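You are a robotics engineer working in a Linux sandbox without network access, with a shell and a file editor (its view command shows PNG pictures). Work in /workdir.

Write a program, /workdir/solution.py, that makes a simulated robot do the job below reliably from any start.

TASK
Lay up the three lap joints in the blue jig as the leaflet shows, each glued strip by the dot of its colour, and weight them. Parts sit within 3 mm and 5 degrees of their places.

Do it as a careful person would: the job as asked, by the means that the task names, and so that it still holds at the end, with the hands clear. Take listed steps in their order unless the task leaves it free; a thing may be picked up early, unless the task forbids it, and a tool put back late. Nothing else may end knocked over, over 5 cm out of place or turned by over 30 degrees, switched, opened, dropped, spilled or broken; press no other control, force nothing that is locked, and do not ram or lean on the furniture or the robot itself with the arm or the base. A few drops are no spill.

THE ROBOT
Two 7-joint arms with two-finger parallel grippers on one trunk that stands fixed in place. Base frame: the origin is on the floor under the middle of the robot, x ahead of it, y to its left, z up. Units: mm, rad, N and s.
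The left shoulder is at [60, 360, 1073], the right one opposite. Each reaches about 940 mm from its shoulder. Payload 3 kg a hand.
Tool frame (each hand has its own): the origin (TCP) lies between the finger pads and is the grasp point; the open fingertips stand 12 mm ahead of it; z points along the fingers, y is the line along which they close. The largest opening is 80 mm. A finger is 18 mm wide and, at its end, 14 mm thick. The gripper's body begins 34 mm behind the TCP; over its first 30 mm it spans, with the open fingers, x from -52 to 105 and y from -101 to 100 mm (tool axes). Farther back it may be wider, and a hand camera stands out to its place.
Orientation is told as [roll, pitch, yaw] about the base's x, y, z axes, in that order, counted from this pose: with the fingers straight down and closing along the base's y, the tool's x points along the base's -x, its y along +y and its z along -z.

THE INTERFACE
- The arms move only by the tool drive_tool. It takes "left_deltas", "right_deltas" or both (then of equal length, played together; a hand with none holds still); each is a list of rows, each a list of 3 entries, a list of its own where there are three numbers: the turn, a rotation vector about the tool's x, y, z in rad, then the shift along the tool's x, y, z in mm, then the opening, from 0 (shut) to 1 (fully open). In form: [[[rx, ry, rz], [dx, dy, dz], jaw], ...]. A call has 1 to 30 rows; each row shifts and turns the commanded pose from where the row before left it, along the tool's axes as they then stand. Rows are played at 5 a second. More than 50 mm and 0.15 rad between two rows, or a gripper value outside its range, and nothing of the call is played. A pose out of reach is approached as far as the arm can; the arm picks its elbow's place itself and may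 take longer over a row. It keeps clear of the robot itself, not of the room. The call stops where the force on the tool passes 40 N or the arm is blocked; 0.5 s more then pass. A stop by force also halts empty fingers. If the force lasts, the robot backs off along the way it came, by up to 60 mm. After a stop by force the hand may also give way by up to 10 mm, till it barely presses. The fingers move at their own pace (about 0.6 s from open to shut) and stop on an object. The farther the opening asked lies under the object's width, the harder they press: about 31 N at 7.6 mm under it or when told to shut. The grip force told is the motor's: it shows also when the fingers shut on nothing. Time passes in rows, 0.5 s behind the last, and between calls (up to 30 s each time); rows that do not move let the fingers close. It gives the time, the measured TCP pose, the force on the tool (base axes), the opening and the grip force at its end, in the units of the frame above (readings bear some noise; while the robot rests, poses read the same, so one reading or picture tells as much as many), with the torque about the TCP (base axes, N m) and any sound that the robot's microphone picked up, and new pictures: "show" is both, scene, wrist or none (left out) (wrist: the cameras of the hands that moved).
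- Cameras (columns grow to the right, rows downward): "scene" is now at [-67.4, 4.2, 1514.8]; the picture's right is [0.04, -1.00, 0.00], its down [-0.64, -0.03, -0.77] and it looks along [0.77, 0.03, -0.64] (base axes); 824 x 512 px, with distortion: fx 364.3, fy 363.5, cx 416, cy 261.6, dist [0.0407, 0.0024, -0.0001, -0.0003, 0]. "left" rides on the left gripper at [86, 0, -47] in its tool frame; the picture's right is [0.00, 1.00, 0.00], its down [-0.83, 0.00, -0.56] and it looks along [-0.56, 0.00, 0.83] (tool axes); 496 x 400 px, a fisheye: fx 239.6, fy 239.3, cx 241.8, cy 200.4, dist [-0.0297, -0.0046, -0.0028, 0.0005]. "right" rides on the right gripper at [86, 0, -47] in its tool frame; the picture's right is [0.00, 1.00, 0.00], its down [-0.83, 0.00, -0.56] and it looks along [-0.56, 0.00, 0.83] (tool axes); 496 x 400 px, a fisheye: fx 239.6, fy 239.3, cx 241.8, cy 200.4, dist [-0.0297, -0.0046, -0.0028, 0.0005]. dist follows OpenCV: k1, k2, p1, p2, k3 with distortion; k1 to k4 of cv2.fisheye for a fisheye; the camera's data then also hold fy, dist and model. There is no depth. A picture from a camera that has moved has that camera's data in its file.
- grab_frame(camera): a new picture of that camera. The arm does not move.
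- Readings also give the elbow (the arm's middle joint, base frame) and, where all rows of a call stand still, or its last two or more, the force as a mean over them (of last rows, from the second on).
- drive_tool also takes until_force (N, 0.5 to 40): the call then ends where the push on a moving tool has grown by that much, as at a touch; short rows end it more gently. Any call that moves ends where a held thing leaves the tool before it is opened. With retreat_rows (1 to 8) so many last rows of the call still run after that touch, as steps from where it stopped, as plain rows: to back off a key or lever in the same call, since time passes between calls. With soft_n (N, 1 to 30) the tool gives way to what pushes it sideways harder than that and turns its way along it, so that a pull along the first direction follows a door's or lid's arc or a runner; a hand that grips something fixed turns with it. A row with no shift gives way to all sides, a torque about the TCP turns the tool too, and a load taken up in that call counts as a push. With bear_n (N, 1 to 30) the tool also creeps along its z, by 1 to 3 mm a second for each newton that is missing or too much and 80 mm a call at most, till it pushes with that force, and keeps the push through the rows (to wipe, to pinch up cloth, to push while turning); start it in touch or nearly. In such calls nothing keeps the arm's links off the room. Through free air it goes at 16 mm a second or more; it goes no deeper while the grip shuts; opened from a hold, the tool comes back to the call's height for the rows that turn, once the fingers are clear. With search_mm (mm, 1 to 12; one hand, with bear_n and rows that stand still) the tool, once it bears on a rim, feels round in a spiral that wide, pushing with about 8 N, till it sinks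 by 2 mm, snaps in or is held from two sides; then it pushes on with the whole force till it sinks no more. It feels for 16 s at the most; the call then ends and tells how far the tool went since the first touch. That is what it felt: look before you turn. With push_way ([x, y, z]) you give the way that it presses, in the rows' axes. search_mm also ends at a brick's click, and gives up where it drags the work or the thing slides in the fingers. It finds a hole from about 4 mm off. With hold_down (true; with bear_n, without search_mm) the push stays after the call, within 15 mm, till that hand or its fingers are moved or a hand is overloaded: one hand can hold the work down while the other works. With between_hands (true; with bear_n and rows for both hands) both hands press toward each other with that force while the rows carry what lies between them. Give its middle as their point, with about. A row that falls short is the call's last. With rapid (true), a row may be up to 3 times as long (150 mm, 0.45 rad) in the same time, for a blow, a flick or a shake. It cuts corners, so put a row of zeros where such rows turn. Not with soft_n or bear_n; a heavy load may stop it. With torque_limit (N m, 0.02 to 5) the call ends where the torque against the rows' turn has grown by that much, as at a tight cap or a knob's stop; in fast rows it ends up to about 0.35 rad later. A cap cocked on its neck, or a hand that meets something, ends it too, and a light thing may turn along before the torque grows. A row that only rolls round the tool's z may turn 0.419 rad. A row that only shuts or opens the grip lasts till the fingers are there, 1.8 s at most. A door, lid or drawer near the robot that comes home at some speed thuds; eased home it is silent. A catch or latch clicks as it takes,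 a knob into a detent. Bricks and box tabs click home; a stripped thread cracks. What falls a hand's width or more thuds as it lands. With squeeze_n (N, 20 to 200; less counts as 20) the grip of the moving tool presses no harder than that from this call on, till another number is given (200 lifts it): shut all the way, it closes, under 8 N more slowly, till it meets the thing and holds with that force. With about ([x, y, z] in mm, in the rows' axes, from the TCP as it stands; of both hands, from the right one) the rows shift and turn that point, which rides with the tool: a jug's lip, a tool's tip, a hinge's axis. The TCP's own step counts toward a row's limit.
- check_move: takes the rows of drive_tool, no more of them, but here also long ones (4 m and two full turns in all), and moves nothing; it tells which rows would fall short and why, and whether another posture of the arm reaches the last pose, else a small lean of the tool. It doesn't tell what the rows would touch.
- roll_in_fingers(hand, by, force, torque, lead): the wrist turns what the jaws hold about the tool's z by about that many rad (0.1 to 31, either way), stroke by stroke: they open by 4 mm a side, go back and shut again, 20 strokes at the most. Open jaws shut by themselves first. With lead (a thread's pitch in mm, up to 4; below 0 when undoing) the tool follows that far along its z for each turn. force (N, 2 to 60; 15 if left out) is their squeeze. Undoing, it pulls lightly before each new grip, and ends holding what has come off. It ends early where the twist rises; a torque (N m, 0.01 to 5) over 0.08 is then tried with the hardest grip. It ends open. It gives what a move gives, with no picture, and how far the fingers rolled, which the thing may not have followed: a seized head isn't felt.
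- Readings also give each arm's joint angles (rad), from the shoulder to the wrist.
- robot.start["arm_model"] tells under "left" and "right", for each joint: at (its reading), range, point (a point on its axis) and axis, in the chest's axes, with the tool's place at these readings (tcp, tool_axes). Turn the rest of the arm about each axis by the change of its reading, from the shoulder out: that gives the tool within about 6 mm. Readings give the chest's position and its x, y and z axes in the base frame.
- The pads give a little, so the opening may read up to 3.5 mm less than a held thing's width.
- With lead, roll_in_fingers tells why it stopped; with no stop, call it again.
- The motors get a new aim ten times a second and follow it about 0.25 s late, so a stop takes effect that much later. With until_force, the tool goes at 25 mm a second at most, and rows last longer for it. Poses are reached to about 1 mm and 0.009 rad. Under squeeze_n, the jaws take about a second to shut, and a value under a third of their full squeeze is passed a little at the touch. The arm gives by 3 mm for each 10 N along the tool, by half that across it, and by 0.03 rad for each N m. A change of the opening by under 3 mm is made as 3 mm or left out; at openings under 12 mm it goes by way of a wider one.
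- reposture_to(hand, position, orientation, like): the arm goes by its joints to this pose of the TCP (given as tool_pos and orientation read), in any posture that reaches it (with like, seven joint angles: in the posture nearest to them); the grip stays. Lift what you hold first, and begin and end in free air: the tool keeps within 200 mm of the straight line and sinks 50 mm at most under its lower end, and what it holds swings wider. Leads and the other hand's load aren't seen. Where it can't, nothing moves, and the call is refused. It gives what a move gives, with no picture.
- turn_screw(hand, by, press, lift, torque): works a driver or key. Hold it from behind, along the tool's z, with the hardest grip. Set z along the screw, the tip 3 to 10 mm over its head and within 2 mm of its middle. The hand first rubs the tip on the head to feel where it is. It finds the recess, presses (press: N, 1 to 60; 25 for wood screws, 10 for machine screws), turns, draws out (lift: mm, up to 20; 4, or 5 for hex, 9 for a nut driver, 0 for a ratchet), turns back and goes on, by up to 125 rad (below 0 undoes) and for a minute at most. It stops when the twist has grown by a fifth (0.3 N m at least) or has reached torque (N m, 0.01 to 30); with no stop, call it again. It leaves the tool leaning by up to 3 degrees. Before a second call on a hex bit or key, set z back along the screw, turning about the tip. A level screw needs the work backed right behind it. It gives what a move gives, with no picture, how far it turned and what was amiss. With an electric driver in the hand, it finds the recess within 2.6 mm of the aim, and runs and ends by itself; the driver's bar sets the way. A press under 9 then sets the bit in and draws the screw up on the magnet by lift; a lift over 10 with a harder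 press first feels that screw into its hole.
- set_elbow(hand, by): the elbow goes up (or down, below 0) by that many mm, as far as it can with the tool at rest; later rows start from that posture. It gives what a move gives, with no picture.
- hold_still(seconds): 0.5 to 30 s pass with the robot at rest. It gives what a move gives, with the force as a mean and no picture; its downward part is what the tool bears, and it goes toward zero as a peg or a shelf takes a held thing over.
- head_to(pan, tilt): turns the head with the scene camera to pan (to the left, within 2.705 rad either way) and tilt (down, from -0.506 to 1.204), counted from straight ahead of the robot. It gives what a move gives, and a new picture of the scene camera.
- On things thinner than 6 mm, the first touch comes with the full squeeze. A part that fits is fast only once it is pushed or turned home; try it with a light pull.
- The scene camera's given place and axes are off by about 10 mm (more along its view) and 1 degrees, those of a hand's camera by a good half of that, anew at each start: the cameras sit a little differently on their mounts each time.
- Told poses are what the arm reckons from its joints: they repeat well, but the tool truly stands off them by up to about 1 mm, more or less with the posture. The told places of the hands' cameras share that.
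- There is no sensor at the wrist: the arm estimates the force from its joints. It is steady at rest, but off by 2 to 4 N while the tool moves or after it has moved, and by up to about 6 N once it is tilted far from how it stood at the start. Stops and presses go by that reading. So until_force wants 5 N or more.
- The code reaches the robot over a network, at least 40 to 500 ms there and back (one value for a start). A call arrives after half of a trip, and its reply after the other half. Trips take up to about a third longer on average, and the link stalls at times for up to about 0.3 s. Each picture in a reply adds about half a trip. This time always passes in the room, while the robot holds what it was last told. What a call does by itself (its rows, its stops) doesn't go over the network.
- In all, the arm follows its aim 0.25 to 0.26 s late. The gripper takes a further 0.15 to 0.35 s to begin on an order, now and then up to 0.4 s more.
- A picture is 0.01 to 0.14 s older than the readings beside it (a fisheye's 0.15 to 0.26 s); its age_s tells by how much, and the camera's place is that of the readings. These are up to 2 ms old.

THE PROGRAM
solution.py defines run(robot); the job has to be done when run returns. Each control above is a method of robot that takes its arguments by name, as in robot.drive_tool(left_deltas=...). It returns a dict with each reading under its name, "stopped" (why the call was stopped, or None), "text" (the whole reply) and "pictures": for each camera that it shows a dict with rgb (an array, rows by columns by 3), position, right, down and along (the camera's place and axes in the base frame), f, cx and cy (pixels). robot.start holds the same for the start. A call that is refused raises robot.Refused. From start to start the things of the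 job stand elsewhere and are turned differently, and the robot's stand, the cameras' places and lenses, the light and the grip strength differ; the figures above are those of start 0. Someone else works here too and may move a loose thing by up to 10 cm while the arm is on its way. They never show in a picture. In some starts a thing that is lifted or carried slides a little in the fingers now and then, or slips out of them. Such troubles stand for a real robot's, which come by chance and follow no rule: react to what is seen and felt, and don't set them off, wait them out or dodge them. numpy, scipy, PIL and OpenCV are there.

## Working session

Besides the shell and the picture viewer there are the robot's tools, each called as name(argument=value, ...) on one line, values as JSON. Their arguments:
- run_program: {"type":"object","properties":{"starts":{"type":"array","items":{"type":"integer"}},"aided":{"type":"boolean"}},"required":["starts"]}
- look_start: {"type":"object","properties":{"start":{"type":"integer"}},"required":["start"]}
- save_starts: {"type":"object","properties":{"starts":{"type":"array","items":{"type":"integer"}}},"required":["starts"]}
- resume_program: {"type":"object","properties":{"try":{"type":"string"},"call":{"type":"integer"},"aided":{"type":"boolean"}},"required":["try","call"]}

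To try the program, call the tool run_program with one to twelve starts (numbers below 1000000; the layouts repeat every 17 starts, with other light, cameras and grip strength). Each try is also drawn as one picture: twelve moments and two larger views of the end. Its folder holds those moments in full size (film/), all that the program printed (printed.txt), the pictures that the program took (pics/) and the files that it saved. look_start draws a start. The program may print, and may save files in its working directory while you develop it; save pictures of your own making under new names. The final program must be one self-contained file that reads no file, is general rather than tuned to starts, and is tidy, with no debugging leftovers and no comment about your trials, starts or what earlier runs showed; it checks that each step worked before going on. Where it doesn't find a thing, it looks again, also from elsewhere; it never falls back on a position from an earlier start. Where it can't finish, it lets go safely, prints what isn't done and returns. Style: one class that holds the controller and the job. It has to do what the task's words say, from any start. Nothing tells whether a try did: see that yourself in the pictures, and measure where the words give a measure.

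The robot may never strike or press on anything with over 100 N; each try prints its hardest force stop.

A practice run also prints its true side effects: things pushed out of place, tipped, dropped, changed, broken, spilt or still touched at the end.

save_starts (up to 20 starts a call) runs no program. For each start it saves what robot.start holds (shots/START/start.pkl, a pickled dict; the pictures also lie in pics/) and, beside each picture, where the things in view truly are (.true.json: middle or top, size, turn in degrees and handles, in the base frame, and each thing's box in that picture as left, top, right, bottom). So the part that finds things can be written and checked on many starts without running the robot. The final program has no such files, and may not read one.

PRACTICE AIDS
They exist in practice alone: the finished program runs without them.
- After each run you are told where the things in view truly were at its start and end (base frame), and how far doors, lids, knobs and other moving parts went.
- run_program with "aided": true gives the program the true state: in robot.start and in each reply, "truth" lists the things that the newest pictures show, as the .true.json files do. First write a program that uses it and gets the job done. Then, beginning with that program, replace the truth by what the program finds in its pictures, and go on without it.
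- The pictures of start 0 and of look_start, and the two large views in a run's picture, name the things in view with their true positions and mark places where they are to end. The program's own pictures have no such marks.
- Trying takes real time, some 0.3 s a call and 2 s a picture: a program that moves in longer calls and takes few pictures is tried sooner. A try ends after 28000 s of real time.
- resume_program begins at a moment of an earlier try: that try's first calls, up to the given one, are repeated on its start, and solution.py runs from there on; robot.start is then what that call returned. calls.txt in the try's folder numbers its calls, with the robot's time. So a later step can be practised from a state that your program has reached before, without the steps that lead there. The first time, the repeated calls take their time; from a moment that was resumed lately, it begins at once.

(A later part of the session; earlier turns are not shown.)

```bash
cd /workdir && cat src/40_find.py
```

```text
    # ------------------------------------------------------------------ loose parts

    def glue_step(self, views, frame):
        """How sharply the colour changes where a glued strip's glue begins."""
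        steps = [0.0]
        for view in views:
            glue, near, far = (self.colours(view, frame, [(GLUE_X + d, y, 0) for y in range(-8, 9, 2)])
                               for d in (-3.5, 3, 9.5))
            if len(glue) == len(near) == len(far) > 4:
                glue, near, far = (np.median(patch, 0) for patch in (glue, near, far))
                steps.append(np.linalg.norm(glue - near) - np.linalg.norm(near - far))
        return max(steps)

    def colour_of(self, kind, frame, views):
        """The colour that shows where such a part would be, or None if no such part has it."""
        if kind == "weight":
            spots = [(0, 0, -z) for z in range(0, 26, 2)]
        elif kind == "disc":
            spots = arc(0, 0, 0, 8, 12)[:, :3]
        else:
            spots = [(x, y, 0) for x in range(-30, 31, 6) for y in (-9, 9)]
        colour = self.face_tint(views, frame, spots)
        return colour if colour in {"strip": STRIP_COLOURS, "disc": ("red",), "bar": ("silver",),
                                    "weight": ("orange",)}[kind] else None

    @staticmethod
    def looks(kind, frame):
        """The name of the outline that a loose part shows: an upright weight's stem is in a hole."""
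        return "bare weight" if kind == "weight" and tilt(frame) > 0.3 else kind

    @staticmethod
    def apart(kind, one, other):
        """How far apart two poses of a part are, at its ends, whichever way round it lies."""
        shape = SHAPES[kind]
        ends = [(0, 0, -3), (0, 0, -12)] if kind == "weight" else [(s * (shape.a - 12), 0, 0) for s in (1, -1)]
        return min(np.linalg.norm(apply(one, ends) - apply(other, ends[::way]), axis=1).max() for way in (1, -1))

    @staticmethod
    def screen(kind, frame):
        """A part as a box that hides what lies behind it."""
        shape = SHAPES[kind]
        high = np.array([shape.a + 1, shape.b + 1, 0.5])
        return frame, -high - (0, 0, min(shape.height, HEAD_HEIGHT)), high

    def clutter(self, parts):
        """The tall things that may hide a part: the weights' rack, and of these parts the bar and the weights."""
        racks = [(frame, np.array([-a, -b, -RACK_HEIGHT]), np.array([a, b, 0.0]))
                 for frame, a, b in self.racks]
        return racks + [self.screen(part.kind, part.pose) for part in parts if part.kind in ("bar", "weight")]

    def identify(self, kind, guess, views, others=None):
        """The part that the pictures show at about this pose, or None. Among others, it may lie at any tilt."""
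        screens = [] if others is None else self.clutter(others)
        fit = self.fit(self.looks(kind, guess), guess, views, (4, 4, 1.5, 0.005, 0.005, 0.08), screens)
        level = tilt(guess) < 0.3
        if others is not None and fit.support < 0.95:
            spread = {"strip": (3, 3, 4, 0.35, 0.14, 0.05), "disc": (3, 3, 4, 0.3, 0.3, 0),
                      "bar": (3, 3, 5, 0.25, 0.1, 0.03), "weight": (4, 4, 4, 0.15, 0.25, 0)}[kind]
            start = self.climb(self.looks(kind, guess), guess, views, spread, screens)
            tilted = self.fit(self.looks(kind, guess), start, views, 0.4 * np.array(spread), screens, (3, 2, 2))
            if tilted.support > fit.support + 0.05:
                fit, level = tilted, False
        needed = {"strip": {0: 0.5, 1: 0.5, 4: 0.6}, "bar": {0: 0.4, 1: 0.4}}.get(kind, {})
        if fit.support < SEEN or any(fit.shares.get(run, 0) < least for run, least in needed.items()):
            return None
        colour = self.colour_of(kind, fit.pose, views)
        glued = kind == "strip" and self.glue_step(views, fit.pose) > 25
        return colour and Record(kind=kind, pose=levelled(fit.pose) if level else fit.pose, level=level,
                                 support=fit.support, colour=colour if kind == "strip" else None, glued=glued)

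    def plausible(self, part, views):
        """Whether a part could lie so: seen on its face, and not sunk into the bench, the jig or the leaflet."""
        body = self.body(part.kind)
        gaps = self.gaps(self.height_map(self.footing(), -1.5), apply(part.pose, body[body[:, 2] >= -HEAD_HEIGHT]))
        faces = sum(unit(view.eye[:3, 3] - part.pose[:3, 3]) @ part.pose[:3, 2] > 0.25
                    and self.visible(view, part.pose[None, :3, 3])[0] for view in views)
        return np.mean(gaps < -3) < 0.15 and (faces > 1 or part.kind == "weight")

    def same(self, part, other, least, views):
        """Whether two finds are one part, be it taken to lie at two heights along a line of sight."""
        place = part.pose[:3, 3]
        rays = [place - view.eye[:3, 3] for view in views]
        moved = [pose(*ray * (other.pose[2, 3] - place[2]) / ray[2]) @ part.pose for ray in rays]
        return part.kind == other.kind and (self.apart(part.kind, part.pose, other.pose) < least
                                            or any(self.apart(part.kind, frame, other.pose) < 5 for frame in moved))

    def distinct(self, parts, views=()):
        """The parts without those that are laid or that were found twice."""
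        kept = []
        for part in sorted(filter(None, parts), key=lambda part: -part.support - self.at_home(part)):
            if not any(self.same(part, other, least, views)
                       for others, least in ((kept, 14), (self.laid(), 5)) for other in others):
                kept.append(part)
        return kept

    def detect(self, views, middle):
        """The loose parts that lie level on their stands, a board or the bench, near a spot."""
        found = []
        for (kind, shape), view in itertools.product(SHAPES.items(), views[:2]):
            levels = [RACK_HEIGHT + HEAD_HEIGHT - shape.height] if kind == "weight" else [STAND_HEIGHT, BOARD_HEIGHT, 0]
            for level in levels:
                for guess in self.sweep(kind, view, middle, pose(z=self.bench + level + shape.height), 9):
                    part = self.identify(kind, guess, views)
                    if part and abs(part.pose[2, 3] - guess[2, 3]) < 4:
                        found.append(part)
        return self.distinct(found, views)

    def detect_fallen(self, seat, views, middle, others):
        """Parts for this seat that lie anyhow among the others: askew, on the jig, or on their side."""
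        kind, found, tried = seat.kind, [], []
        if kind == "weight":
            rests = [pose(z=self.bench + z, pitch=lean) for z, lean in (
                (15, 1.57), (23, 1.57), (31, 1.57), (42, 1.57), (35, 1.1), (55, 1.1), (60, 0.6), (80, 0.6), (95, 0))]
        else:
            rests = [pose(z=self.bench + z) for z in (6, 15, 24, 33) + (44, 56) * (kind == "bar")]
        for view, rest in itertools.product(views, rests):
            for guess in self.sweep(self.looks(kind, rest), view, middle, rest, 14):
                known = [part.pose for part in others + found if part.kind == kind] + tried
                colour = self.colour_of(kind, guess, [view])
                if colour and seat.colour in (colour, None) and all(self.apart(kind, guess, old) > 7 for old in known):
                    tried.append(guess)
                    found += filter(None, [self.identify(kind, guess, views, others)])
        return found

    def scan(self, spot, turn=0.0, seat=None):
        """Look at a part of the bench from above and aslant; with a seat, for a part of it that may have fallen."""
        distance = {hand: np.linalg.norm(spot[:2] - SHOULDER[hand][:2]) for hand in SIDE}
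        if distance[self.hand] > 790:
            self.use(min(SIDE, key=distance.get))
        views = [self.look_at(spot, turn, 0.1, 20, 170), self.look_at(spot, turn + 0.3, -0.3, 90, 150)]
        if seat:
            views.append(self.look_at(spot, turn - SIDE[self.hand], 0, 10, 130))
        self.survey(views, spot, seat)

    def survey(self, views, spot, seat):
        """Note the parts that these pictures of a spot show."""
        before, found = self.loose, self.detect(views, spot)
        if seat:
            # What is not plainly on its stand may lie at a tilt.
            home = [part for part in found if self.at_home(part)]
            others = home + self.laid()
            strays = [self.identify(part.kind, part.pose, views, others) for part in found if not self.at_home(part)]
            found = home + [part for part in strays if part and self.plausible(part, views)]
            self.note(self.distinct(found, views), before, spot)
            if self.lacking(seat, SURE):
                found += [part for part in self.detect_fallen(seat, views, spot, others) if self.plausible(part, views)]
        self.note(self.distinct(found, views), before, spot)

    def at_home(self, part):
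        return any(stand.kind == part.kind and self.apart(part.kind, stand.pose, part.pose) < 4 for stand in self.stands)

    def note(self, found, before, spot):
        """Join the parts found near a spot to those known before, which count for less if they were not seen."""
        parts = list(found)
        for old in before:
            same = [part for part in found if part.kind == old.kind and self.apart(old.kind, part.pose, old.pose) < 12]
            for part in same:
                # Glare can wash out both a strip's colour and its glue, but never adds them.
                part.glued = part.glued or old.glued
                part.colour = old.colour if part.colour == "silver" else part.colour
            if not same:
                in_view = np.abs(old.pose[:2, 3] - spot[:2]).max() < 170
                parts.append(Record(**{**vars(old), "support": old.support - 0.12 * in_view}))
        self.keep(parts)

    def keep(self, parts):
        """Take these as the loose parts, but for doubtful ones beyond the number that the job has."""
        self.loose = []
        for part in sorted(parts, key=self.trust, reverse=True):
            part.glued &= not any(seat.filled and self.sort(seat) == self.sort(part) for seat in self.seats)
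            if self.trust(part) >= SURE or (part.support > 0.6 and (not self.seats or self.lacking(part, 0))):
                self.loose.append(part)

    def trust(self, part):
        """How likely a part is to be where it was seen: more so on its stand, less so where it was missed before."""
        missed = sum(self.apart(part.kind, part.pose, frame) < 8 for frame in self.missed)
        return part.support + 0.1 * self.at_home(part) - 0.08 * missed

    @staticmethod
    def sort(thing):
        return thing.kind, thing.colour, thing.glued

    def parts_for(self, seat):
        return [part for part in self.loose if self.sort(part) == self.sort(seat)]

    def lacking(self, thing, least=0.72):
        """Whether fewer parts of a sort are known with that much trust than there are empty seats for them."""
        return (sum(self.trust(part) >= least for part in self.parts_for(thing))
                < sum(self.sort(seat) == self.sort(thing) and not seat.filled for seat in self.seats))

    def rounds(self):
        """Where to scan for a lost part, all over the bench, and with the hand turned how."""
        rows = (0, 0.4, (290, -290, 0)), (-30, -0.3, (450, 150, -150, -450)), (-130, 0.0, (-300, 0, 300))
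        return [(self.jig[:2, 3] + (x, y), turn) for x, turn, row in rows for y in row]

    def note_fixtures(self):
        """Note what the parts are seen to rest on: their stands, the weights' rack and the two boards."""
        parts = [part for part in self.loose if part.pose[2, 3] - SHAPES[part.kind].height > self.bench + BOARD_HEIGHT + 4
                 or part.kind == "weight"]
        for part in parts:
            shape = SHAPES[part.kind]
            top = pose(*part.pose[:2, 3], self.bench + STAND_HEIGHT, yaw=numbers(part.pose)[5])
            self.fixtures += [(top @ pose(x), a, b, shape.round) for x, a, b in shape.stands]
            self.stands.append(Record(kind=part.kind, pose=raised(top, shape.height) if shape.stands else part.pose))
        for kinds, height, rims in ((("weight",), RACK_HEIGHT, (6, 0)), (("strip",), BOARD_HEIGHT, (10, 25)),
                                    (("weight", "disc", "bar"), BOARD_HEIGHT, (10, 22))):
            points = [solid(*self.block(part.kind, part.pose))[:, :2] for part in parts if part.kind in kinds]
            if points:
                middle, size, angle = cv2.minAreaRect(np.vstack(points).astype(np.float32))
                frame = pose(*middle, self.bench + height, yaw=np.radians(angle + 90 * (size[1] > size[0])))
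                self.fixtures.append((frame, max(size) / 2 + rims[0], min(size) / 2 + rims[1]))
                (self.boards if height == BOARD_HEIGHT else self.racks).append(self.fixtures[-1])
```

```bash
cd /workdir && cat src/50_plan.py
```

```text
    # ------------------------------------------------------------------ planning grips

    def laid(self):
        """The parts that are in the jig, with their poses in the base frame."""
        return [Record(kind=seat.kind, pose=self.jig @ seat.place) for seat in self.seats if seat.filled]

    @staticmethod
    def block(kind, frame):
        shape = SHAPES[kind]
        return frame, shape.a, shape.b, shape.round, shape.height

    @staticmethod
    def middle(kind, frame):
        """The middle of a part, or of a weight's head."""
        return apply(frame, (0, 0, -min(SHAPES[kind].height, HEAD_HEIGHT) / 2))

    @staticmethod
    def heading(part):
        """Which way a part's length runs, seen from above."""
        x, y = part.pose[:2, 2 if part.kind == "weight" else 0]
        return np.arctan2(y, x)

    def footing(self):
        """The jig with what is laid in it, and the leaflet, each piece as the arguments of solid()."""
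        blocks = [(self.jig @ pose(z=-PLATE_DROP), 120, 100)] + self.leaflet
        for y, side in itertools.product(RAILS, (1, -1)):
            blocks += [(self.jig @ pose(48 * side, y), 48, 8),
                       (self.jig @ pose(PIN_X * side, y, PIN_HEIGHT), 3, 3, True),
                       (self.jig @ pose(GUIDE_X * side, y + GUIDE_Y, GUIDE_HEIGHT), 2.8, 2.8, True),
                       (self.jig @ pose(GUIDE_X * side, y - GUIDE_Y, GUIDE_HEIGHT), 2.8, 2.8, True)]
        for y in (POST_Y, -POST_Y):
            blocks += [(self.jig @ pose(0, y, POST_SHOULDER), 8, 8, True),
                       (self.jig @ pose(0, y, POST_HEIGHT), 4, 4, True)]
        return blocks + [self.block(part.kind, part.pose) for part in self.laid()]

    def ground(self, margin, without=None):
        """The heights of all that is on the bench, but for one part."""
        parts = [self.block(part.kind, part.pose) for part in self.loose if part is not without]
        return self.height_map(self.footing() + self.fixtures + parts, margin)

    def height_map(self, blocks, margin):
        """A map of heights, a cell to the millimetre, with each block widened by the margin."""
        heights = np.full(MAP_SIZE[::-1], self.bench, np.float32)
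        solids = [solid(frame, a + margin, b + margin, *more) for frame, a, b, *more in blocks]
        for points in sorted(solids, key=lambda points: points[:, 2].max()):
            hull = cv2.convexHull(np.rint(8 * (points[:, :2] - MAP_CORNER)).astype(np.int32))
            cv2.fillConvexPoly(heights, hull, float(points[:, 2].max()), shift=3)
        return heights

    @staticmethod
    def surface(low, high, step):
        """Points on the faces of a box."""
        axes = [np.linspace(a, b, int((b - a) / step) + 2) for a, b in zip(low, high)]
        points = np.stack(np.meshgrid(*axes), -1).reshape(-1, 3)
        return points[((points <= low) | (points >= high)).any(1)]

    def hand_cloud(self, kind=None):
        """Points on the hand's surface as it opens round such a part, or shut; all but the pads keep 2 mm off."""
        openings = (2 * SHAPES[kind].b, 2 * SHAPES[kind].b + JAW_PLAY) if kind else (0, 0)
        return np.vstack([self.surface(low - 2 * (number > 1), high + 2 * (number > 1), max(4, -high[2] / 6))
                          for number, (low, high) in enumerate(self.hand_boxes(*openings))])

    @staticmethod
    def gaps(heights, points):
        """How far each point lies above a map of heights."""
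        i, j = np.clip(np.rint(points[:, :2] - MAP_CORNER).astype(int), 0, np.array(MAP_SIZE) - 1).T
        return points[:, 2] - heights[j, i]

    def clearance(self, heights, points):
        return self.gaps(heights, points).min()

    @classmethod
    def body(cls, kind):
        """Points on a part's surface, in its own frame."""
        shape = SHAPES[kind]
        if not shape.round:
            return cls.surface(np.array([-shape.a, -shape.b, -shape.height]), np.array([shape.a, shape.b, 0]), 4)
        return np.vstack([arc(0, 0, -z, shape.a if z <= HEAD_HEIGHT else STEM_RADIUS, 16)[:, :3]
                          for z in np.linspace(0, shape.height, int(shape.height / 6) + 1 + (kind == "disc"))])

    def settle(self, part):
        """Lift a part's pose out of what lies under it, as the pictures tell heights least well."""
        sunk = -self.clearance(self.ground(-2, part), apply(part.pose, self.body(part.kind)))
        if 0 < sunk < 3:
            part.pose = raised(part.pose, sunk)

    @staticmethod
    def fingertips(tool):
        return apply(tool, [(0, 20, 12), (0, -20, 12)])

    def pose_cost(self, hand, tool, cloud, grounds):
        """How awkward it is to work at this pose; infinite if the hand cannot."""
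        spare, twist = self.reach(hand, tool)
        if abs(twist) > TWIST_RANGE - 0.02 or spare < LEAST_SPARE or tool[2, 2] > -0.25:
            return np.inf
        if self.clearance(grounds[0], apply(tool, cloud[::23])) < 0:
            return np.inf
        points = apply(tool, cloud)
        spare, room = min(spare, self.reach(hand, raised(tool, 45))[0]), self.clearance(grounds[0], points)
        if spare < LEAST_SPARE or room < 0:
            return np.inf
        tips = self.fingertips(tool)
        failures = sum(max(1 - min(np.abs(tips - old).max(), np.abs(tips[::-1] - old).max()) / 40, 0)
                       for old in self.failed_grasps)
        camera_out = max(tool[0, 0], 0)
        return (0.3 * max(25 - spare, 0) + 20 * max(abs(twist) - TWIST_RANGE + 0.2, 0) + 0.3 * abs(twist)
                + 4 * camera_out + 3 * (room < 1.5) + 12 * failures
                + sum(2 * (self.clearance(wider, points) < 0) for wider in grounds[1:]))

    @staticmethod
    def list_grips(kind):
        """Ways to hold a part, the plainest first: each a cost and the tool's pose in the part's frame."""
        shape, grips = SHAPES[kind], []
        sides = (0, np.pi) if kind == "strip" else (0,)
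        offsets = {"strip": range(-46, 47, 4), "bar": (0, -25, 25, -50, 50, -70, 70, -90, 90),
                   "disc": (0,), "weight": (0, -3, 3, -5, 5, -7, 7)}[kind]
        pitches = range(-110, 111, 5) if kind == "weight" else range(-50, 51, 5)
        rolls = (0,) if kind == "weight" else {s * r for s in (1, -1) for r in (0, 3, 5, 7, 12, 18, 25, 33, 42)}
        pad = np.array(list(itertools.product(np.linspace(-9, 9, 37), [0], np.linspace(-6, 12, 37))))
        for side, offset, pitch, roll, depth in itertools.product(sides, offsets, pitches, rolls, shape.depths):
            p, r = np.radians(pitch), np.radians(roll)
            lean = pose(z=12 * np.cos(p) + 9 * abs(np.sin(p)) - shape.b * abs(np.sin(r)) - depth, pitch=p) @ DOWN
            # The hand is shifted so that the middle of what its pads cover lies at the offset.
            x, _, z = apply(lean, pad).T
            covered = (z < 0) & (z > -shape.height)
            grip = pose(offset, roll=r, yaw=side) @ pose(-x[covered].mean() if covered.any() else 0) @ lean
            cost = (0.25 * abs(pitch) + 0.3 * max(-10 - pitch, 0) + 0.8 * max(pitch - 35, 0) + 0.4 * abs(roll)
                    + DEPTH_COSTS[shape.depths.index(depth)] + {"bar": 0.1, "weight": 2}.get(kind, 0) * abs(offset))
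            if kind == "strip":
                # A strip is best held near its hole, and with the camera over that end.
                cost += 0.08 * abs(offset - 14) + 0.5 * max(abs(offset) - 30, 0) + 2.5 * (side == 0)
                cost += 12 * (offset - 9 < GLUE_X)
            if depth < shape.height + 2 < 10:
                # At the very tips, only pads that lie square get a hold.
                cost += 0.8 * (abs(pitch) + abs(roll))
            grips.append((cost, grip))
        return sorted(grips, key=lambda entry: entry[0])

    @staticmethod
    def upright(kind, grip):
        """The grip, turned with the part about its length till the fingers close level, as for setting it aside."""
        lean = np.arctan(grip[2, 1] / grip[1, 1])
        return pose(z=SHAPES[kind].b * abs(np.sin(lean)), roll=-lean) @ grip

    def best_spot(self, hand, kind, frames, grip, cloud, grounds):
        """The cheapest of these poses and of their turns under which the part looks the same: cost, pose, turn."""
        spins = {"strip": [0], "bar": [0, np.pi]}.get(kind, np.radians(np.arange(0, 360, 6)))
        return min(((self.pose_cost(hand, frame @ pose(yaw=spin) @ grip, cloud, grounds), frame, spin)
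                    for frame in frames for spin in spins), key=lambda spot: spot[0], default=(np.inf, None, 0))

    def free_stands(self, kind, without=None):
        """The poses in which such a part could be set on a stand that nothing else lies on."""
        heights, shape = self.ground(1, without), SHAPES[kind]
        top = self.surface(np.array([-shape.a, -shape.b, 0]), np.array([shape.a, shape.b, 0]), 4)
        stands = [stand.pose @ pose(yaw=turn) for stand in self.stands for turn in (0, np.pi)[:1 + (kind == "strip")]
                  if stand.kind == kind and self.clearance(heights, apply(stand.pose, top)) > 1.6]
        return stands + self.free_beds(without) * (kind == "weight")

    def free_beds(self, without):
        """The poses in which a weight could lie in the open on a board, with its top toward the nearer arm."""
        heights, body, beds = self.ground(6, without), self.body("weight"), []
        for frame, a, b in self.boards:
            for x, y, z in apply(frame, [(u * (a - 30), v * (b - 30), SHAPES["weight"].a + 0.1)
                                         for u, v in itertools.product(np.linspace(-1, 1, 7), repeat=2)]):
                dx, dy = min((shoulder[:2] - (x, y) for shoulder in SHOULDER.values()), key=np.linalg.norm)
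                beds.append(pose(x, y, z, pitch=np.pi / 2, yaw=np.arctan2(dy, dx)) @ pose(z=HEAD_HEIGHT / 2))
        return [bed for bed in beds if self.clearance(heights, apply(bed, body)) > 0]

    def plan(self, part, goal=None):
        """The best way to take a part from where it lies to the goal pose, or else to a free stand; or None."""
        kind, cloud = part.kind, self.hand_cloud(part.kind)
        self.settle(part)
        grounds = [self.ground(margin, part) for margin in MARGINS]
        goals = self.free_stands(kind, part) if goal is None else [goal]
        if kind not in self.grips:
            self.grips[kind] = self.list_grips(kind)
        best = Record(cost=np.inf)
        for (cost, grip), hand in itertools.product(self.grips[kind], SIDE):
            if cost >= best.cost:
                break
            take_cost, _, take_spin = self.best_spot(hand, kind, [part.pose], grip, cloud, grounds)
            if cost + take_cost < best.cost:
                put_grip = self.upright(kind, grip) if goal is None else grip
                put_cost, _, put_spin = self.best_spot(hand, kind, goals, put_grip, cloud, grounds)
                cost += put_cost + take_cost + (hand != self.hand)
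                if cost < best.cost:
                    best = Record(way="aside" if goal is None else "lay", cost=cost, part=part, hand=hand, grip=grip,
                                  take_spin=take_spin, put_spin=put_spin)
        return best if best.cost < np.inf else None

    def roomy_shifts(self, part):
        """The straight, free shifts after which a hand would have room to take a part from above, the best first."""
        shape, cloud, middle = SHAPES[part.kind], self.hand_cloud(part.kind), self.middle(part.kind, part.pose)
        ground, *grounds = (self.ground(margin, part) for margin in (-1, 3.5, 6, 9))
        body = apply(part.pose, self.body(part.kind))
        tips = body[:, 2].min() + (10 if part.kind == "weight" else 2)
        frame = pose(*middle[:2], tips + 12, yaw=self.heading(part))
        tools = [frame @ pose(x * shape.a, yaw=turn) @ DOWN
                 for x in ((0,) if shape.round else np.linspace(-0.5, 0.9, 8))
                 for turn in np.arange(0, 2 * np.pi, np.pi / 18 if part.kind == "disc" else np.pi)]
        sunk, front, found = np.mean(self.gaps(ground, body) < -2), min(middle[0], self.jig[0, 3] - 100), []
        for angle in self.heading(part) + np.arange(24) * np.pi / 12:
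            for far in range(6, 100, 6):
                shift = far * np.array([np.cos(angle), np.sin(angle), 0])
                if np.mean(self.gaps(ground, body + shift) < -2) > sunk + 0.01 or middle[0] + shift[0] < front:
                    break
                cost = min(self.pose_cost(hand, pose(*shift) @ tool, cloud, grounds) for hand in SIDE for tool in tools)
                found.append((cost + 0.05 * far, shift))
        return [shift for cost, shift in sorted(found, key=lambda entry: entry[0]) if cost < np.inf]

    def plan_drag(self, part):
        """A way to drag a hemmed-in part into the open, under the shut fingertips; or None."""
        shape, cloud, grounds = SHAPES[part.kind], self.hand_cloud(), [self.ground(1, part)]
        spots = apply(part.pose, [(x * shape.a, y * shape.b, 0) for y in (0, 0.45, -0.45) for x in (0, 0.4, -0.4)])
        if part.kind == "weight":
            spots = [self.middle(part.kind, part.pose) + (0, 0, shape.a)]
        presses = []
        for (number, spot), hand, turn, pitch in itertools.product(enumerate(spots), SIDE, range(12), (0, -0.3, 0.3)):
            corner = pose(9 * np.sign(pitch), 0, 12)
            tool = pose(*spot, pitch=pitch, yaw=self.heading(part) + turn * np.pi / 6) @ DOWN @ inverse(corner)
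            presses.append((self.pose_cost(hand, tool, cloud, grounds) + 2 * number + 30 * abs(pitch), hand, tool))
        presses = sorted((press for press in presses if press[0] < np.inf), key=lambda press: press[0])
        for shift, (cost, hand, tool) in itertools.product(self.roomy_shifts(part), presses):
            if all(self.pose_cost(hand, pose(*shift * share) @ tool, cloud, grounds) < np.inf
                   for share in (1, 0.5, 0.25, 0.75)):
                return Record(way="drag", cost=cost, part=part, hand=hand, press=tool, shift=shift)
        return None
```

```bash
cd /workdir && cat src/60_job.py src/90_run.py; cat dev/build.sh; cat dev/ed.py
```

```text
    # ------------------------------------------------------------------ taking a part

    def refind(self, part, views):
        """Correct a loose part's pose from closer pictures. Tells whether it may still be where it was."""
        looks, lean = self.looks(part.kind, part.pose), 0.004 if part.level else 0.04
        screens = self.clutter([other for other in self.laid() + self.loose if other is not part])
        if self.samples(views[-1], looks, part.pose, screens)[-1].mean() < 0.35:
            return True
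        start = self.best_of(looks, self.around(part.pose, x=(3, 1), y=(3, 1)), views[-1:], screens)
        fit = self.fit(looks, start, views, (3, 3, 0.8, lean, lean, 0.05), screens)
        if fit.support < 0.62 or gap(fit.pose, part.pose) > 6:
            self.missed.append(part.pose)
            return False
        part.pose = levelled(fit.pose) if part.level else fit.pose
        self.settle(part)
        return True

    def holding(self):
        """Whether the fingers are shut on something as wide as the load, which may be held aslant."""
        return -10 < self.reply[self.hand + "_width"] - 2 * SHAPES[self.load.kind].b < 2.5

    def take(self, plan):
        """Pick a part up as planned. Tells whether the fingers have closed on it."""
        part = plan.part
        self.use(plan.hand)

        def grasp():
            return part.pose @ pose(yaw=plan.take_spin) @ plan.grip

        if not self.travel(raised(grasp(), 45), 2 * SHAPES[part.kind].b + JAW_PLAY):
            return False
        views = [self.look()]
        if not (self.refind(part, views) and self.nudge(raised(grasp(), 22), step=10, until_force=10)
                and self.refind(part, views + [self.look()])):
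            return False
        self.nudge(raised(grasp(), 11), step=6, until_force=8)
        # For a shallow grip, the fingertips feel for what the part lies on.
        shallow = apply(plan.grip, [(9, 0, 12), (-9, 0, 12)])[:, 2].min() > -4.5
        if not self.nudge(raised(grasp(), -4 * shallow), step=2, until_force=7) and self.tool[2, 3] - grasp()[2, 3] > 2.5:
            return False
        self.set_opening(0.0)
        # The fingers centre the part between them and square it, but do not move it along their pads.
        held = inverse(plan.grip)
        held[[0, 2], 3] = apply(inverse(self.tool), part.pose[:3, 3])[[0, 2]]
        self.load = Record(kind=part.kind, gripped=held, held=held, source=self.tool @ held)
        if not self.holding():
            self.let_go()
            return False
        self.loose = [other for other in self.loose if other is not part]
        return True

    def drag(self, plan):
        """Press the shut fingertips on a part and draw it along. Gives the place where it should then lie."""
        self.use(plan.hand)
        if self.travel(raised(plan.press, 40), 0.0) and self.nudge(raised(plan.press, 14), step=8, until_force=8):
            self.lower(22, step=2, force=6)
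            self.drive([self.aim[self.hand] + [*plan.shift, 0, 0, 0]], 4, bear_n=5, until_force=8)
        self.rise(30, step=8)
        self.loose = [other for other in self.loose if other is not plan.part]
        return plan.part.pose[:2, 3] + plan.shift[:2]

    def let_go(self):
        """Open the fingers just enough, and draw them up."""
        self.set_opening(2 * SHAPES[self.load.kind].b + JAW_PLAY)
        self.load = None
        self.rise(40, step=8)

    def see_load(self, view):
        """Measure how the part lies in the fingers, where it may have slid. Tells whether it is still there."""
        if not self.holding():
            return False
        looks = "bare weight" if self.load.kind == "weight" else self.load.kind
        expected = view.tool @ self.load.gripped
        spread = (0.3, 0.4, 0.4, 0.006, 0.008, 0.001) if looks == "disc" else (1, 0.6, 0.6, 0.015, 0.025, 0.015)
        fit = max((self.fit(looks, view.tool @ start, [view], spread) for start in (self.load.gripped, self.load.held)),
                  key=lambda fit: fit.support - 0.02 * np.linalg.norm(fit.pose[:3, 3] - expected[:3, 3]))
        if fit.support < 0.85:
            pivot = pose(z=np.clip(self.load.gripped[2, 3], 0, 12))
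            along = 4 if SHAPES[self.load.kind].round else 16
            slides = [view.tool @ slide @ inverse(pivot) @ self.load.gripped
                      for slide in self.around(pivot, x=(along, 1), z=(20, 1), pitch=(0.48, 0.04))]
            slid = self.fit(looks, self.best_of(looks, slides, [view]), [view], (2, 0.6, 2, 0.06, 0.06, 0.015))
            if slid.support > max(fit.support + 0.12, 0.6):
                fit, self.load.gripped = slid, inverse(view.tool) @ slid.pose
        if fit.support > 0.4:
            self.load.held = inverse(view.tool) @ fit.pose
        return True

    def set_aside(self):
        """Set the part in the hand down on a free stand, where it comes to lie level. Gives the place."""
        kind = self.load.kind
        self.carry(self.tool)
        self.see_load(self.look())
        grip = self.upright(kind, inverse(self.load.held))
        cost, stand, spin = self.best_spot(self.hand, kind, self.free_stands(kind), grip, self.hand_cloud(kind),
                                           [self.ground(margin) for margin in MARGINS])
        tool = stand @ pose(yaw=spin) @ grip if cost < np.inf else self.load.source @ inverse(self.load.held)
        above = 40 if kind == "weight" else 12
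        if self.carry(raised(tool, above + 5)):
            self.nudge(raised(tool, above), step=10, until_force=8)
        if self.holding():
            self.lower(self.tool[2, 3] - tool[2, 3] + 20, step=2)
        self.let_go()
        return tool[:2, 3]

    # ------------------------------------------------------------------ placing a part

    def screens(self, view, but=None):
        """What may hide the jig in a picture: the posts, the parts that are laid and the one in the hand."""
        post = np.array([-5.0, -5.0, -PLATE_DROP]), np.array([5.0, 5.0, POST_SHOULDER - 1])
        screens = [(self.jig @ pose(0, y), *post) for y in (POST_Y, -POST_Y)]
        screens += [self.screen(part.kind, part.pose) for part in self.laid() if part.kind != but]
        if self.load:
            screens.append(self.screen(self.load.kind, view.tool @ self.load.held))
        return screens

    def see_jig(self, view):
        """Correct the jig's pose from a close picture. Tells whether it was seen."""
        fit = self.fit("close jig", self.jig, [view], (1.5, 1.5, 0.7, 0.004, 0.004, 0.008), self.screens(view))
        if fit.support > 0.62:
            self.jig = levelled(fit.pose)
        return fit.support > 0.62

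    def seek_jig(self):
        """Look for the jig from higher up, as it is not where it was."""
        known = self.jig
        for yaw, back in ((0, 40), (0.6, 0), (-0.6, 80)):
            view = self.look_at(known[:3, 3], yaw, 0, back, 190)
            spotted = self.spot_jig(view, known[:2, 3], 640)
            self.jig = known if spotted is None else spotted @ pose(yaw=np.pi * (spotted[:3, 0] @ known[:3, 0] < 0))
            near = self.around(self.jig, x=(15, 1.5), y=(15, 1.5), yaw=(0.08, 0.02))
            self.jig = self.best_of("jig", near, [view], self.screens(view))
            if self.see_jig(view):
                return
        raise RuntimeError("the jig was not found again")

    def seat_pose(self, seat, view):
        """Where the part belongs: by the jig, but for a weight by its hole in the bar."""
        goal = self.jig @ seat.place
        if seat.kind == "weight":
            bar = next(part.pose for part in self.laid() if part.kind == "bar")
            fit = self.fit("bar", bar, [view], (0.6, 0.6, 0.4, 0.004, 0.004, 0.006), self.screens(view, but="bar"))
            if fit.support > 0.6:
                holes = apply(fit.pose, [(x, 0, 0) for x, _ in SHAPES["bar"].holes])
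                goal[:2, 3] = min(holes[:, :2], key=lambda hole: np.linalg.norm(hole - goal[:2, 3]))
        return goal

    @staticmethod
    def offsets(kind, frame, goal):
        """How far a part's underside lies from where it would at the goal: at its middle, or near both ends."""
        shape = SHAPES[kind]
        points = [(x, 0, -shape.height) for x in ((0,) if shape.round else (12 - shape.a, shape.a - 12))]
        return apply(frame, points) - apply(goal, points)

    def heights(self, goal):
        return self.offsets(self.load.kind, self.tool @ self.load.held, goal)[:, 2]

    def misfit(self, kind, frame, goal):
        return np.linalg.norm(self.offsets(kind, frame, goal)[:, :2], axis=1).max()

    def workable(self, goal):
        """Whether the hand can bring the part to the goal, as it holds it now."""
        tool = goal @ inverse(self.load.held)
        spare, twist = self.reach(self.hand, tool)
        return (spare > LEAST_SPARE - 5 and abs(twist) < TWIST_RANGE + 0.02
                and self.clearance(self.ground(0.3), apply(tool, self.hand_cloud(self.load.kind))) > -3)

    def approach(self, seat, spin):
        return self.carry(raised(self.jig @ seat.place @ pose(yaw=spin), seat.entry + 12) @ inverse(self.load.held))

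    def align(self, seat, spin, shift):
        """Bring the part just above its pins, by what the hand's camera shows. Gives its goal pose, or None."""
        for turn in range(8):
            view = self.look()
            if not self.see_load(view):
                return None
            if not self.see_jig(view):
                self.seek_jig()
                self.approach(seat, spin)
                continue
            goal, now = self.seat_pose(seat, view) @ pose(yaw=spin), view.tool @ self.load.held
            if not self.workable(goal):
                return None
            goal[:2, 3] += shift * unit(view.tool[:2, 0])
            above = self.heights(goal) - seat.entry
            if above.max() < 6 and self.misfit(seat.kind, now, goal) < 0.7 + 0.1 * turn:
                return goal
            height = seat.entry + (7 if above.max() > 15 else 3)
            self.nudge(raised(goal, height) @ inverse(self.load.held), step=8, until_force=10)
        return None

    def sink(self, seat, goal):
        """Lower the part for as long as it slides down its pins. Tells whether it got home."""
        heights = self.heights(goal)
        while True:
            self.lower(heights.min() + 2.5, step=1.5, force=9 if seat.kind in ("bar", "weight") else 7)
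            if not self.see_load(self.look()):
                return False
            before, heights = heights, self.heights(goal)
            if heights.min() < 2 and heights.max() < seat.entry - 3:
                return True
            if heights.max() > min(seat.entry, before.max()) - 1:
                return False

    def put(self, seat, spin):
        """Carry the part to its seat and lower it home. Tells whether it was let go there."""
        if not (self.holding() and self.approach(seat, spin)):
            return False
        # The camera judges least well along its view, so a part that meets a pin is tried nearer and farther.
        for shift in (0, 1.5, -1.5, 3, -3, 0):
            goal = self.align(seat, spin, shift)
            if goal is None:
                return False
            if self.sink(seat, goal):
                self.let_go()
                return True
            self.rise(max(seat.entry + 4 - self.heights(goal).min(), 3), step=4)
        return False

    def inspect(self, seat, spin):
        """Look whether the part that was let go lies in its seat, if need be from other sides too."""
        for yaw in (None, 0.0, 0.9, -0.9):
            view = self.look() if yaw is None else self.look_at((self.jig @ seat.place)[:3, 3], yaw, 0, 10, 130)
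            if not self.see_jig(view):
                self.seek_jig()
                continue
            goal = self.jig @ seat.place @ pose(yaw=spin)
            lean = 0.005 if seat.kind == "weight" else 0.02
            fit = self.fit(seat.kind, goal, [view], (2, 2, 1.5, lean, lean, 0.03))
            if fit.support > 0.6 and np.linalg.norm(self.offsets(seat.kind, fit.pose, goal), axis=1).max() < 3:
                seat.filled = True
                break
        return seat.filled

    # ------------------------------------------------------------------ the job

    def prepare(self):
        """Clear the view, measure the jig with both hands' cameras, read its dots and find the parts."""
        for self.hand in SIDE:
            self.park()
        self.jig = self.glimpse_jig()
        views = {}
        for hand in ("right", "left"):
            self.use(hand)
            views[hand] = self.measure_jig(self.jig)
            self.scan(self.jig[:2, 3] + (0, 290 * SIDE[hand]))
        self.leaflet = self.find_leaflet(views["right"] + views["left"])
        self.seats = self.list_seats(views["left"])
        if not self.seats:
            raise RuntimeError("the colours of the jig's dots could not be read")
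        self.keep(self.loose)
        for spot, turn in self.rounds():
            if any(self.lacking(seat) for seat in self.seats):
                self.scan(spot, turn)
        self.note_fixtures()

    def choose(self, seat):
        """What to do next for a seat. Stray parts come first; they may need a better grip or more room."""
        goal, parts = self.jig @ seat.place, self.parts_for(seat)
        for part in parts:
            if not self.at_home(part):
                plans = filter(None, (self.plan(part, goal), self.plan(part)))
                plan = min(plans, key=lambda plan: plan.cost + 20 * (plan.way == "aside"), default=None)
                plan = plan or self.plan_drag(part)
                if plan:
                    return plan
        plans = [self.plan(part, goal) for part in parts if self.at_home(part)]
        if not any(plans):
            raise RuntimeError(f"no part for the {seat.name} is in sight and in reach")
        return min(filter(None, plans), key=lambda plan: plan.cost - 20 * plan.part.support)

    def attempt(self, seat, plan):
        """Carry out a plan. Unless that fills the seat, gives the places where its part is likely to be."""
        start = plan.part.pose[:2, 3]
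        if plan.way == "drag":
            return [self.drag(plan)]
        if not self.take(plan):
            self.failed_grasps.append(self.fingertips(plan.part.pose @ pose(yaw=plan.take_spin) @ plan.grip))
            self.loose = [other for other in self.loose if other is not plan.part]
            return [start]
        if plan.way == "lay" and self.put(seat, plan.put_spin):
            return [] if self.inspect(seat, plan.put_spin) else [self.jig[:2, 3]]
        if self.holding():
            return [self.set_aside(), start]
        # The loss is felt some way after it happened.
        self.load = None
        return [0.7 * self.tool[:2, 3] + 0.3 * start, start]

    def lay(self, seat):
        """Get a part into this seat, looking again and starting over where a step fails."""
        rounds, self.failed_grasps, self.missed = self.rounds(), [], []
        for _ in range(14):
            while rounds and self.lacking(seat):
                self.scan(*rounds.pop(0), seat)
            seated = any(self.apart(seat.kind, part.pose, self.jig @ seat.place) < 3 for part in self.parts_for(seat))
            if not (seated and self.inspect(seat, 0)):
                spots = self.attempt(seat, self.choose(seat))
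                rounds[:0] = [(spot, turn) for turn in (0.0, -0.7) for spot in spots]
            if seat.filled:
                self.loose = self.distinct(self.loose)
                return
        raise RuntimeError(f"the {seat.name} could not be laid")

    def run(self):
        try:
            self.prepare()
            for seat in self.seats:
                self.lay(seat)
            print("The three lap joints are laid up and weighted.")
        except (RuntimeError, self.robot.Refused) as trouble:
            print(f"Stopped: {trouble}.")
            print("Not done:", ", ".join(seat.name for seat in self.seats if not seat.filled) or "everything")
        if self.load and self.holding():
            self.set_aside()
        self.park()


def run(robot):
    LapJointJob(robot).run()
#!/bin/bash
cd /workdir
if [ "$1" = final ]; then cat src/*.py > solution.py; else cat src/[0-8]*.py dev/debug.py $2 > solution.py; fi
python -m pyflakes solution.py 2>/dev/null; python -c "import ast;ast.parse(open('solution.py').read())"; wc -l solution.py
def sub(path, old, new, count=1):
    s=open(path).read(); assert old in s, (path, old[:60]); open(path,'w').write(s.replace(old,new,count))
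def between(path, a, b, new):
    s=open(path).read(); i=s.index(a); j=s.index(b,i) if b else len(s); open(path,'w').write(s[:i]+new+s[j:])
H,I,B,V,J,F,P,O=['/workdir/src/'+n+'.py' for n in ('00_head','10_init','20_body','30_vision','35_jig','40_find','50_plan','60_job')]
D='/workdir/dev/debug.py'
```

```bash
cd /workdir && cat dev/debug.py; cat dev/drop.py; ls runs | tail -20; ls runs/019_start102; python dev/brief.py 019 -v | grep -A3 -E "start10(2|4)" | cut -c1-400
```

```text
# ---- practice-only logging
import time as _time, pickle as _pickle, traceback as _tb
np.set_printoptions(precision=2, suppress=True, linewidth=200)
import builtins as _b
_log = open('log.txt', 'w')
def print(*a):
    _b.print(*a, file=_log, flush=True)
    if not str(a[0]).startswith((' ', '==')): _b.print(*a)
def _n(f):
    v = numbers(f); return '[%.2f %.2f %.2f | %.1f %.1f %.1f]' % (*v[:3], *np.degrees(v[3:]))
class Debug(LapJointJob):
    count = 0; calls = 0; quiet = False; last_view = None; marks = []
    def drive(self, stances, step=38.0, **o):
        ok = super().drive(stances, step, **o)
        h = self.hand; r = self.reply; m = numbers(self.tool @ DOWN) - self.aim[h]; m[3:] = wrap(m[3:]) * 1000
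        if not o.get('show'):
            print(f"   t{r['time_s']:.1f} {h[0]} {_n(self.tool @ DOWN)} miss {m.round(1)} F {r[h + '_ft_force']} w {r[h + '_width']} sp {self.reach(h, self.tool)[0]:.0f}",
                  '' if ok else 'NOT THERE ' + str(r['stopped'])[:110] + (' REACH' if 'out of reach' in r['text'] else ''),
                  ' '.join(l for l in r['text'].split('\n') if 'sound' in l.lower() or 'heard' in l.lower()))
        return ok
    def flush(self):
        v = self.last_view
        if v is None: return
        im = cv2.resize(np.clip(v.image, 0, 255).astype(np.uint8), None, fx=2, fy=2, interpolation=cv2.INTER_CUBIC)
        for kind, fr, scr in self.marks:
            f = self.edges(v, kind, fr, 2, scr); at = self.project(v, apply(fr, f.own))
            for p, g in zip(at, f.good & (np.abs(f.offset) < 1.3)):
                cv2.circle(im, (int((p[0] + .5) * 2), int((p[1] + .5) * 2)), 1, (0, 255, 0) if g else (255, 0, 255), -1)
        cv2.putText(im, str(self.count), (8, 30), 0, 1, (255, 255, 0), 2)
        cv2.imwrite(f'v{self.count:03d}.jpg', im[..., ::-1])
        d = dict(vars(v)); d['image'] = None; d['slopes'] = {}
        _pickle.dump(dict(view=d, gain=self.gain, marks=self.marks, state=self.state, truth=self.truth), open(f'v{self.count:03d}.pkl', 'wb'))
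        self.last_view = None
    def look(self):
        self.flush(); v = super().look(); self.count += 1; self.last_view = v; self.marks = []
        self.state = _pickle.dumps({k: x for k, x in vars(self).items() if k in ('aim', 'opening', 'hand', 'gain', 'mount', 'bench', 'jig', 'seats', 'loose', 'load', 'stands', 'fixtures', 'leaflet', 'failed_grasps', 'missed', 'boards', 'racks')}); self.truth = self.reply.get('truth')
        if self.reply.get('truth') and self.load:
            T = [t for t in self.reply['truth'] if self.load.kind in t['name'].split()[-1]]
            if T:
                t = min(T, key=lambda t: np.linalg.norm(np.array(t['centre']) - v.tool[:3, 3])); print('      truth', t['name'], t['centre'], t['yaw'], t['tilt'], t['foot_top_z'])
        return v
    def fit(self, kind, frame, views, spread, screens=(), reaches=(4, 2.5, 2)):
        f = super().fit(kind, frame, views, spread, screens, reaches)
        if not self.quiet:
            self.marks.append((kind, f.pose, screens))
            print(f"    v{self.count} fit {kind} {_n(f.pose)} d {_n(inverse(frame) @ f.pose)} sup {f.support:.2f}", np.array(list(f.shares.values())).round(1) if 'jig' not in kind else len(f.shares))
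        return f
    def scan(self, spot, turn=0.0, seat=None):
        self.quiet = True; t = _time.process_time(); super().scan(spot, turn, seat); self.quiet = False
        print('  detect', spot, 'v%d' % self.count, '%.1fs' % (_time.process_time() - t), 'lacking', [s.name for s in self.seats if self.lacking(s)])
        for p in self.loose:
            if not self.at_home(p): print('     ', p.kind, p.colour, p.glued, _n(p.pose), 'sup %.2f' % p.support, p.level)
            self.marks.append((self.looks(p.kind, p.pose), p.pose, ()))
    def find_leaflet(self, views):
        r = super().find_leaflet(views); print('  leaflet', _n(r[0][0] @ pose(-50)) if r else None); return r
    def plan(self, part, goal=None):
        t = _time.process_time(); r = super().plan(part, goal); t = _time.process_time() - t
        if t > 3 or not r: print('   %splan' % ('' if r else '!!no '), 'aside' if goal is None else 'direct', '%.1fs' % t)
        return r
    def drag(self, plan):
        print('  DRAG', plan.shift.round(), plan.hand, _n(plan.press @ DOWN), 'part', _n(plan.part.pose)); return super().drag(plan)
    def sink(self, seat, goal):
        r = super().sink(seat, goal); print(f'      sunk {r} {self.heights(goal).min():.1f} {self.heights(goal).max():.1f}'); return r
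    def workable(self, goal):
        r = super().workable(goal)
        if not r: print('   !!unworkable')
        return r
    def see_load(self, view):
        g = self.load.gripped; r = super().see_load(view)
        if g is not self.load.gripped: print(f'   !!slid v{self.count}', _n(inverse(g) @ self.load.gripped))
        if not r: print(f'   !!load not seen v{self.count} holding', self.holding())
        return r
    def set_aside(self):
        print('   !!set aside'); return super().set_aside()
    def seek_jig(self):
        print('   !!seek jig'); return super().seek_jig()
    def inspect(self, seat, spin):
        r = super().inspect(seat, spin); k, f, _ = self.marks[-1]
        if k == seat.kind: print('      lies', np.linalg.norm(self.offsets(k, f, self.jig @ seat.place @ pose(yaw=spin)), axis=1).max().round(1))
        if not r: print('   !!inspect failed')
        return r
    def match_jig(self, view, guess):
        self.quiet = True; f = super().match_jig(view, guess); self.quiet = False
        self.marks.append(('jig', f.pose, ())); print(f'    v{self.count} match', _n(f.pose), '%.2f' % f.support); return f
    def calibrate(self, *a):
        r = super().calibrate(*a); print('  calibrated', _n(r[0]), 'res %.2f' % r[1], _n(self.mount[self.hand])); return r
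    def lay(self, seat):
        print('== LAY', seat.name); return super().lay(seat)
    def take(self, plan):
        print('  TAKE', plan.hand if plan.way == 'lay' else plan.hand + 'aside', 'cost %.1f' % plan.cost, 'grip', _n(plan.grip @ DOWN), 'spins', round(np.degrees(plan.take_spin)), round(np.degrees(plan.put_spin)), 'part', _n(plan.part.pose))
        r = super().take(plan); print('  taken' if r else '  TAKE FAILED'); return r
    def misfit(self, kind, frame, goal):
        m = super().misfit(kind, frame, goal); print('      misfit %.2f' % m, _n(inverse(goal) @ frame)); return m


def run(robot):
    job = Debug(robot)
    try:
        job.run()
    except Exception:
        print(_tb.format_exc())
    job.flush()


# ---- practice-only: let parts go on the way, to try the recovery
class DropRobot:
    def __init__(self, robot): self._r = robot; self.armed = None
    def __getattr__(self, n): return getattr(self._r, n)
    def drive_tool(self, **kw):
        job = self.job; key = job.hand + '_deltas'; rows = kw[key]
        if job.stage: job.stage += 1
        if self.armed and job.load and job.stage == self.armed[0]:
            k = int(self.armed[1] * len(rows)); self.armed = None
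            wide = (2 * SHAPES[job.load.kind].b + 4) / 80; still = [[0, 0, 0], [0, 0, 0], 0]
            rows = [list(r) for r in rows] + [list(still) for _ in range(6)]
            rows = rows[:min(k + 6, 30)]
            for r in rows[max(k - 1, 0):k + 3]: r[2] = wide
            self._r.drive_tool(**{key: rows})
            r = dict(self._r.drive_tool(**{key: [still]})); r['stopped'] = 'DROPPED (practice)'
            return r
        return self._r.drive_tool(**kw)
class Dropper(Debug):
    stage = None
    def lay(self, seat):
        name = seat.name.split()[0]
        self.robot.armed = (self.rng.choice([2, 3], p=[.15, .85]), self.rng.random()) if self.rng.random() < CHANCE[name] else None
        self.seat = seat; self.scans = 0
        if seat.kind == 'weight' and not any(p.kind == 'bar' for p in self.laid()): return
        try:
            return super().lay(seat)
        except RuntimeError as e:
            print(' GAVE UP', e); self.seats = [s for s in self.seats if s is not seat]
            if self.load and self.holding(): self.set_aside()
            self.load = None
    def approach(self, seat, spin):
        self.stage = 1; r = super().approach(seat, spin); self.stage = None; return r
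    def scan(self, spot, turn=0.0, seat=None):
        if self.stands:
            self.scans += 1
            if self.scans > SCANS: raise RuntimeError('too many scans')
        self.seen = {}; super().scan(spot, turn, seat)
        if not self.stands: return
        homes = [(s.kind, apply(s.pose, (0, 0, -SHAPES[s.kind].height / 2))) for s in self.stands + self.laid()]
        for t in self.seen.values():
            k = t['name'].split()[-1]
            if k in SHAPES and not any(k == q and np.linalg.norm(c - t['centre']) < 4 for q, c in homes):
                print('      TRUE', t['name'], t['centre'], 'yaw', t['yaw'], 'tilt', t['tilt'], t['foot_top_z'], 'in jig', apply(inverse(self.jig), t['centre']).round())
    def look(self):
        v = super().look()
        for t in self.reply.get('truth') or (): getattr(self, 'seen', {})[t['name'], tuple(t['centre'])] = t
        return v
def run(robot):
    r = DropRobot(robot); job = r.job = Dropper(r)
    job.rng = np.random.default_rng(int(np.asarray(robot.start['pictures']['scene']['rgb']).sum()) + SEED)
    try:
        job.run()
    except Exception:
        print(_tb.format_exc())
    job.flush()
SEED = 1
SCANS = 5
CHANCE = dict(glued=.8, disc=.8, plain=.8, guide=.6, weight=.9)
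016_start6
017_start53
017_start55
017_start56
017_start63
017_start64
018_start10
018_start3
018_start8
018_start9
019_start100
019_start101
019_start102
019_start103
019_start104
019_start105
019_start106
019_start107
019_start108
019_start109
calls.txt
film
film.png
log.txt
pics
printed.txt
solution.py
v001.jpg
v001.pkl
v002.jpg
v002.pkl
v003.jpg
v003.pkl
v004.jpg
v004.pkl
v005.jpg
v005.pkl
v006.jpg
v006.pkl
v007.jpg
v007.pkl
v008.jpg
v008.pkl
v009.jpg
v009.pkl
v010.jpg
v010.pkl
v011.jpg
v011.pkl
v012.jpg
v012.pkl
v013.jpg
v013.pkl
v014.jpg
v014.pkl
v015.jpg
v015.pkl
v016.jpg
v016.pkl
v017.jpg
v017.pkl
v018.jpg
v018.pkl
v019.jpg
v019.pkl
v020.jpg
v020.pkl
v021.jpg
v021.pkl
v022.jpg
v022.pkl
v023.jpg
v023.pkl
v024.jpg
v024.pkl
v025.jpg
v025.pkl
v026.jpg
v026.pkl
v027.jpg
v027.pkl
v028.jpg
v028.pkl
v029.jpg
v029.pkl
v030.jpg
v030.pkl
v031.jpg
v031.pkl
v032.jpg
v032.pkl
v033.jpg
v033.pkl
v034.jpg
v034.pkl
v035.jpg
v035.pkl
v036.jpg
v036.pkl
v037.jpg
v037.pkl
v038.jpg
v038.pkl
v039.jpg
v039.pkl
v040.jpg
v040.pkl
v041.jpg
v041.pkl
v042.jpg
v042.pkl
v043.jpg
v043.pkl
v044.jpg
v044.pkl
v045.jpg
v045.pkl
v046.jpg
v046.pkl
v047.jpg
v047.pkl
v048.jpg
v048.pkl
v049.jpg
v049.pkl
v050.jpg
v050.pkl
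v051.jpg
v051.pkl
v052.jpg
v052.pkl
v053.jpg
v053.pkl
v054.jpg
v054.pkl
v055.jpg
v055.pkl
v056.jpg
v056.pkl
v057.jpg
v057.pkl
v058.jpg
v058.pkl
v059.jpg
v059.pkl
v060.jpg
v060.pkl
v061.jpg
v061.pkl
v062.jpg
v062.pkl
v063.jpg
v063.pkl
v064.jpg
v064.pkl
v065.jpg
v065.pkl
v066.jpg
v066.pkl
v067.jpg
v067.pkl
v068.jpg
v068.pkl
v069.jpg
v069.pkl
v070.jpg
v070.pkl
v071.jpg
v071.pkl
v072.jpg
v072.pkl
v073.jpg
v073.pkl
v074.jpg
v074.pkl
v075.jpg
v075.pkl
v076.jpg
v076.pkl
v077.jpg
v077.pkl
v078.jpg
v078.pkl
v079.jpg
v079.pkl
v080.jpg
v080.pkl
v081.jpg
v081.pkl
v082.jpg
v082.pkl
v083.jpg
v083.pkl
v084.jpg
v084.pkl
v085.jpg
v085.pkl
v086.jpg
v086.pkl
v087.jpg
v087.pkl
v088.jpg
v088.pkl
v089.jpg
v089.pkl
v090.jpg
v090.pkl
v091.jpg
v091.pkl
v092.jpg
v092.pkl
v093.jpg
v093.pkl
v094.jpg
v094.pkl
v095.jpg
v095.pkl
v096.jpg
v096.pkl
v097.jpg
v097.pkl
v098.jpg
v098.pkl
v099.jpg
v099.pkl
v100.jpg
v100.pkl
v101.jpg
v101.pkl
## 019_start102  cal0.12 SCAN cal0.18 SCAN
   glued green strip: l c2.5 o14 r0 p-0 y180 | 0.8 sunk -0.2 -0.0 lies 0.8
   glued orange strip: l c2.5 o14 r0 p-0 y180 | 0.5 sunk -0.8 -0.7 lies 1.1
   glued silver strip: l c5.5 o10 r3 p-0 y180 | 1.1 0.2 sunk -0.2 0.4 lies 1.2
--
## 019_start104  cal0.17 SCAN cal0.25 SCAN
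   glued green strip: l c27.3 o16 r6 p35 y-176 | 0.5 sunk 0.1 0.7 lies 0.9
   glued orange strip: r c12.8 o0 r0 p-15 y0 | 0.8 0.4 sunk -0.4 -0.3 lies 0.3
   glued silver strip: l c11.3 o12 r0 p15 y180 | 0.7 stop stop sunk -0.3 1.4 lies 0.9
```

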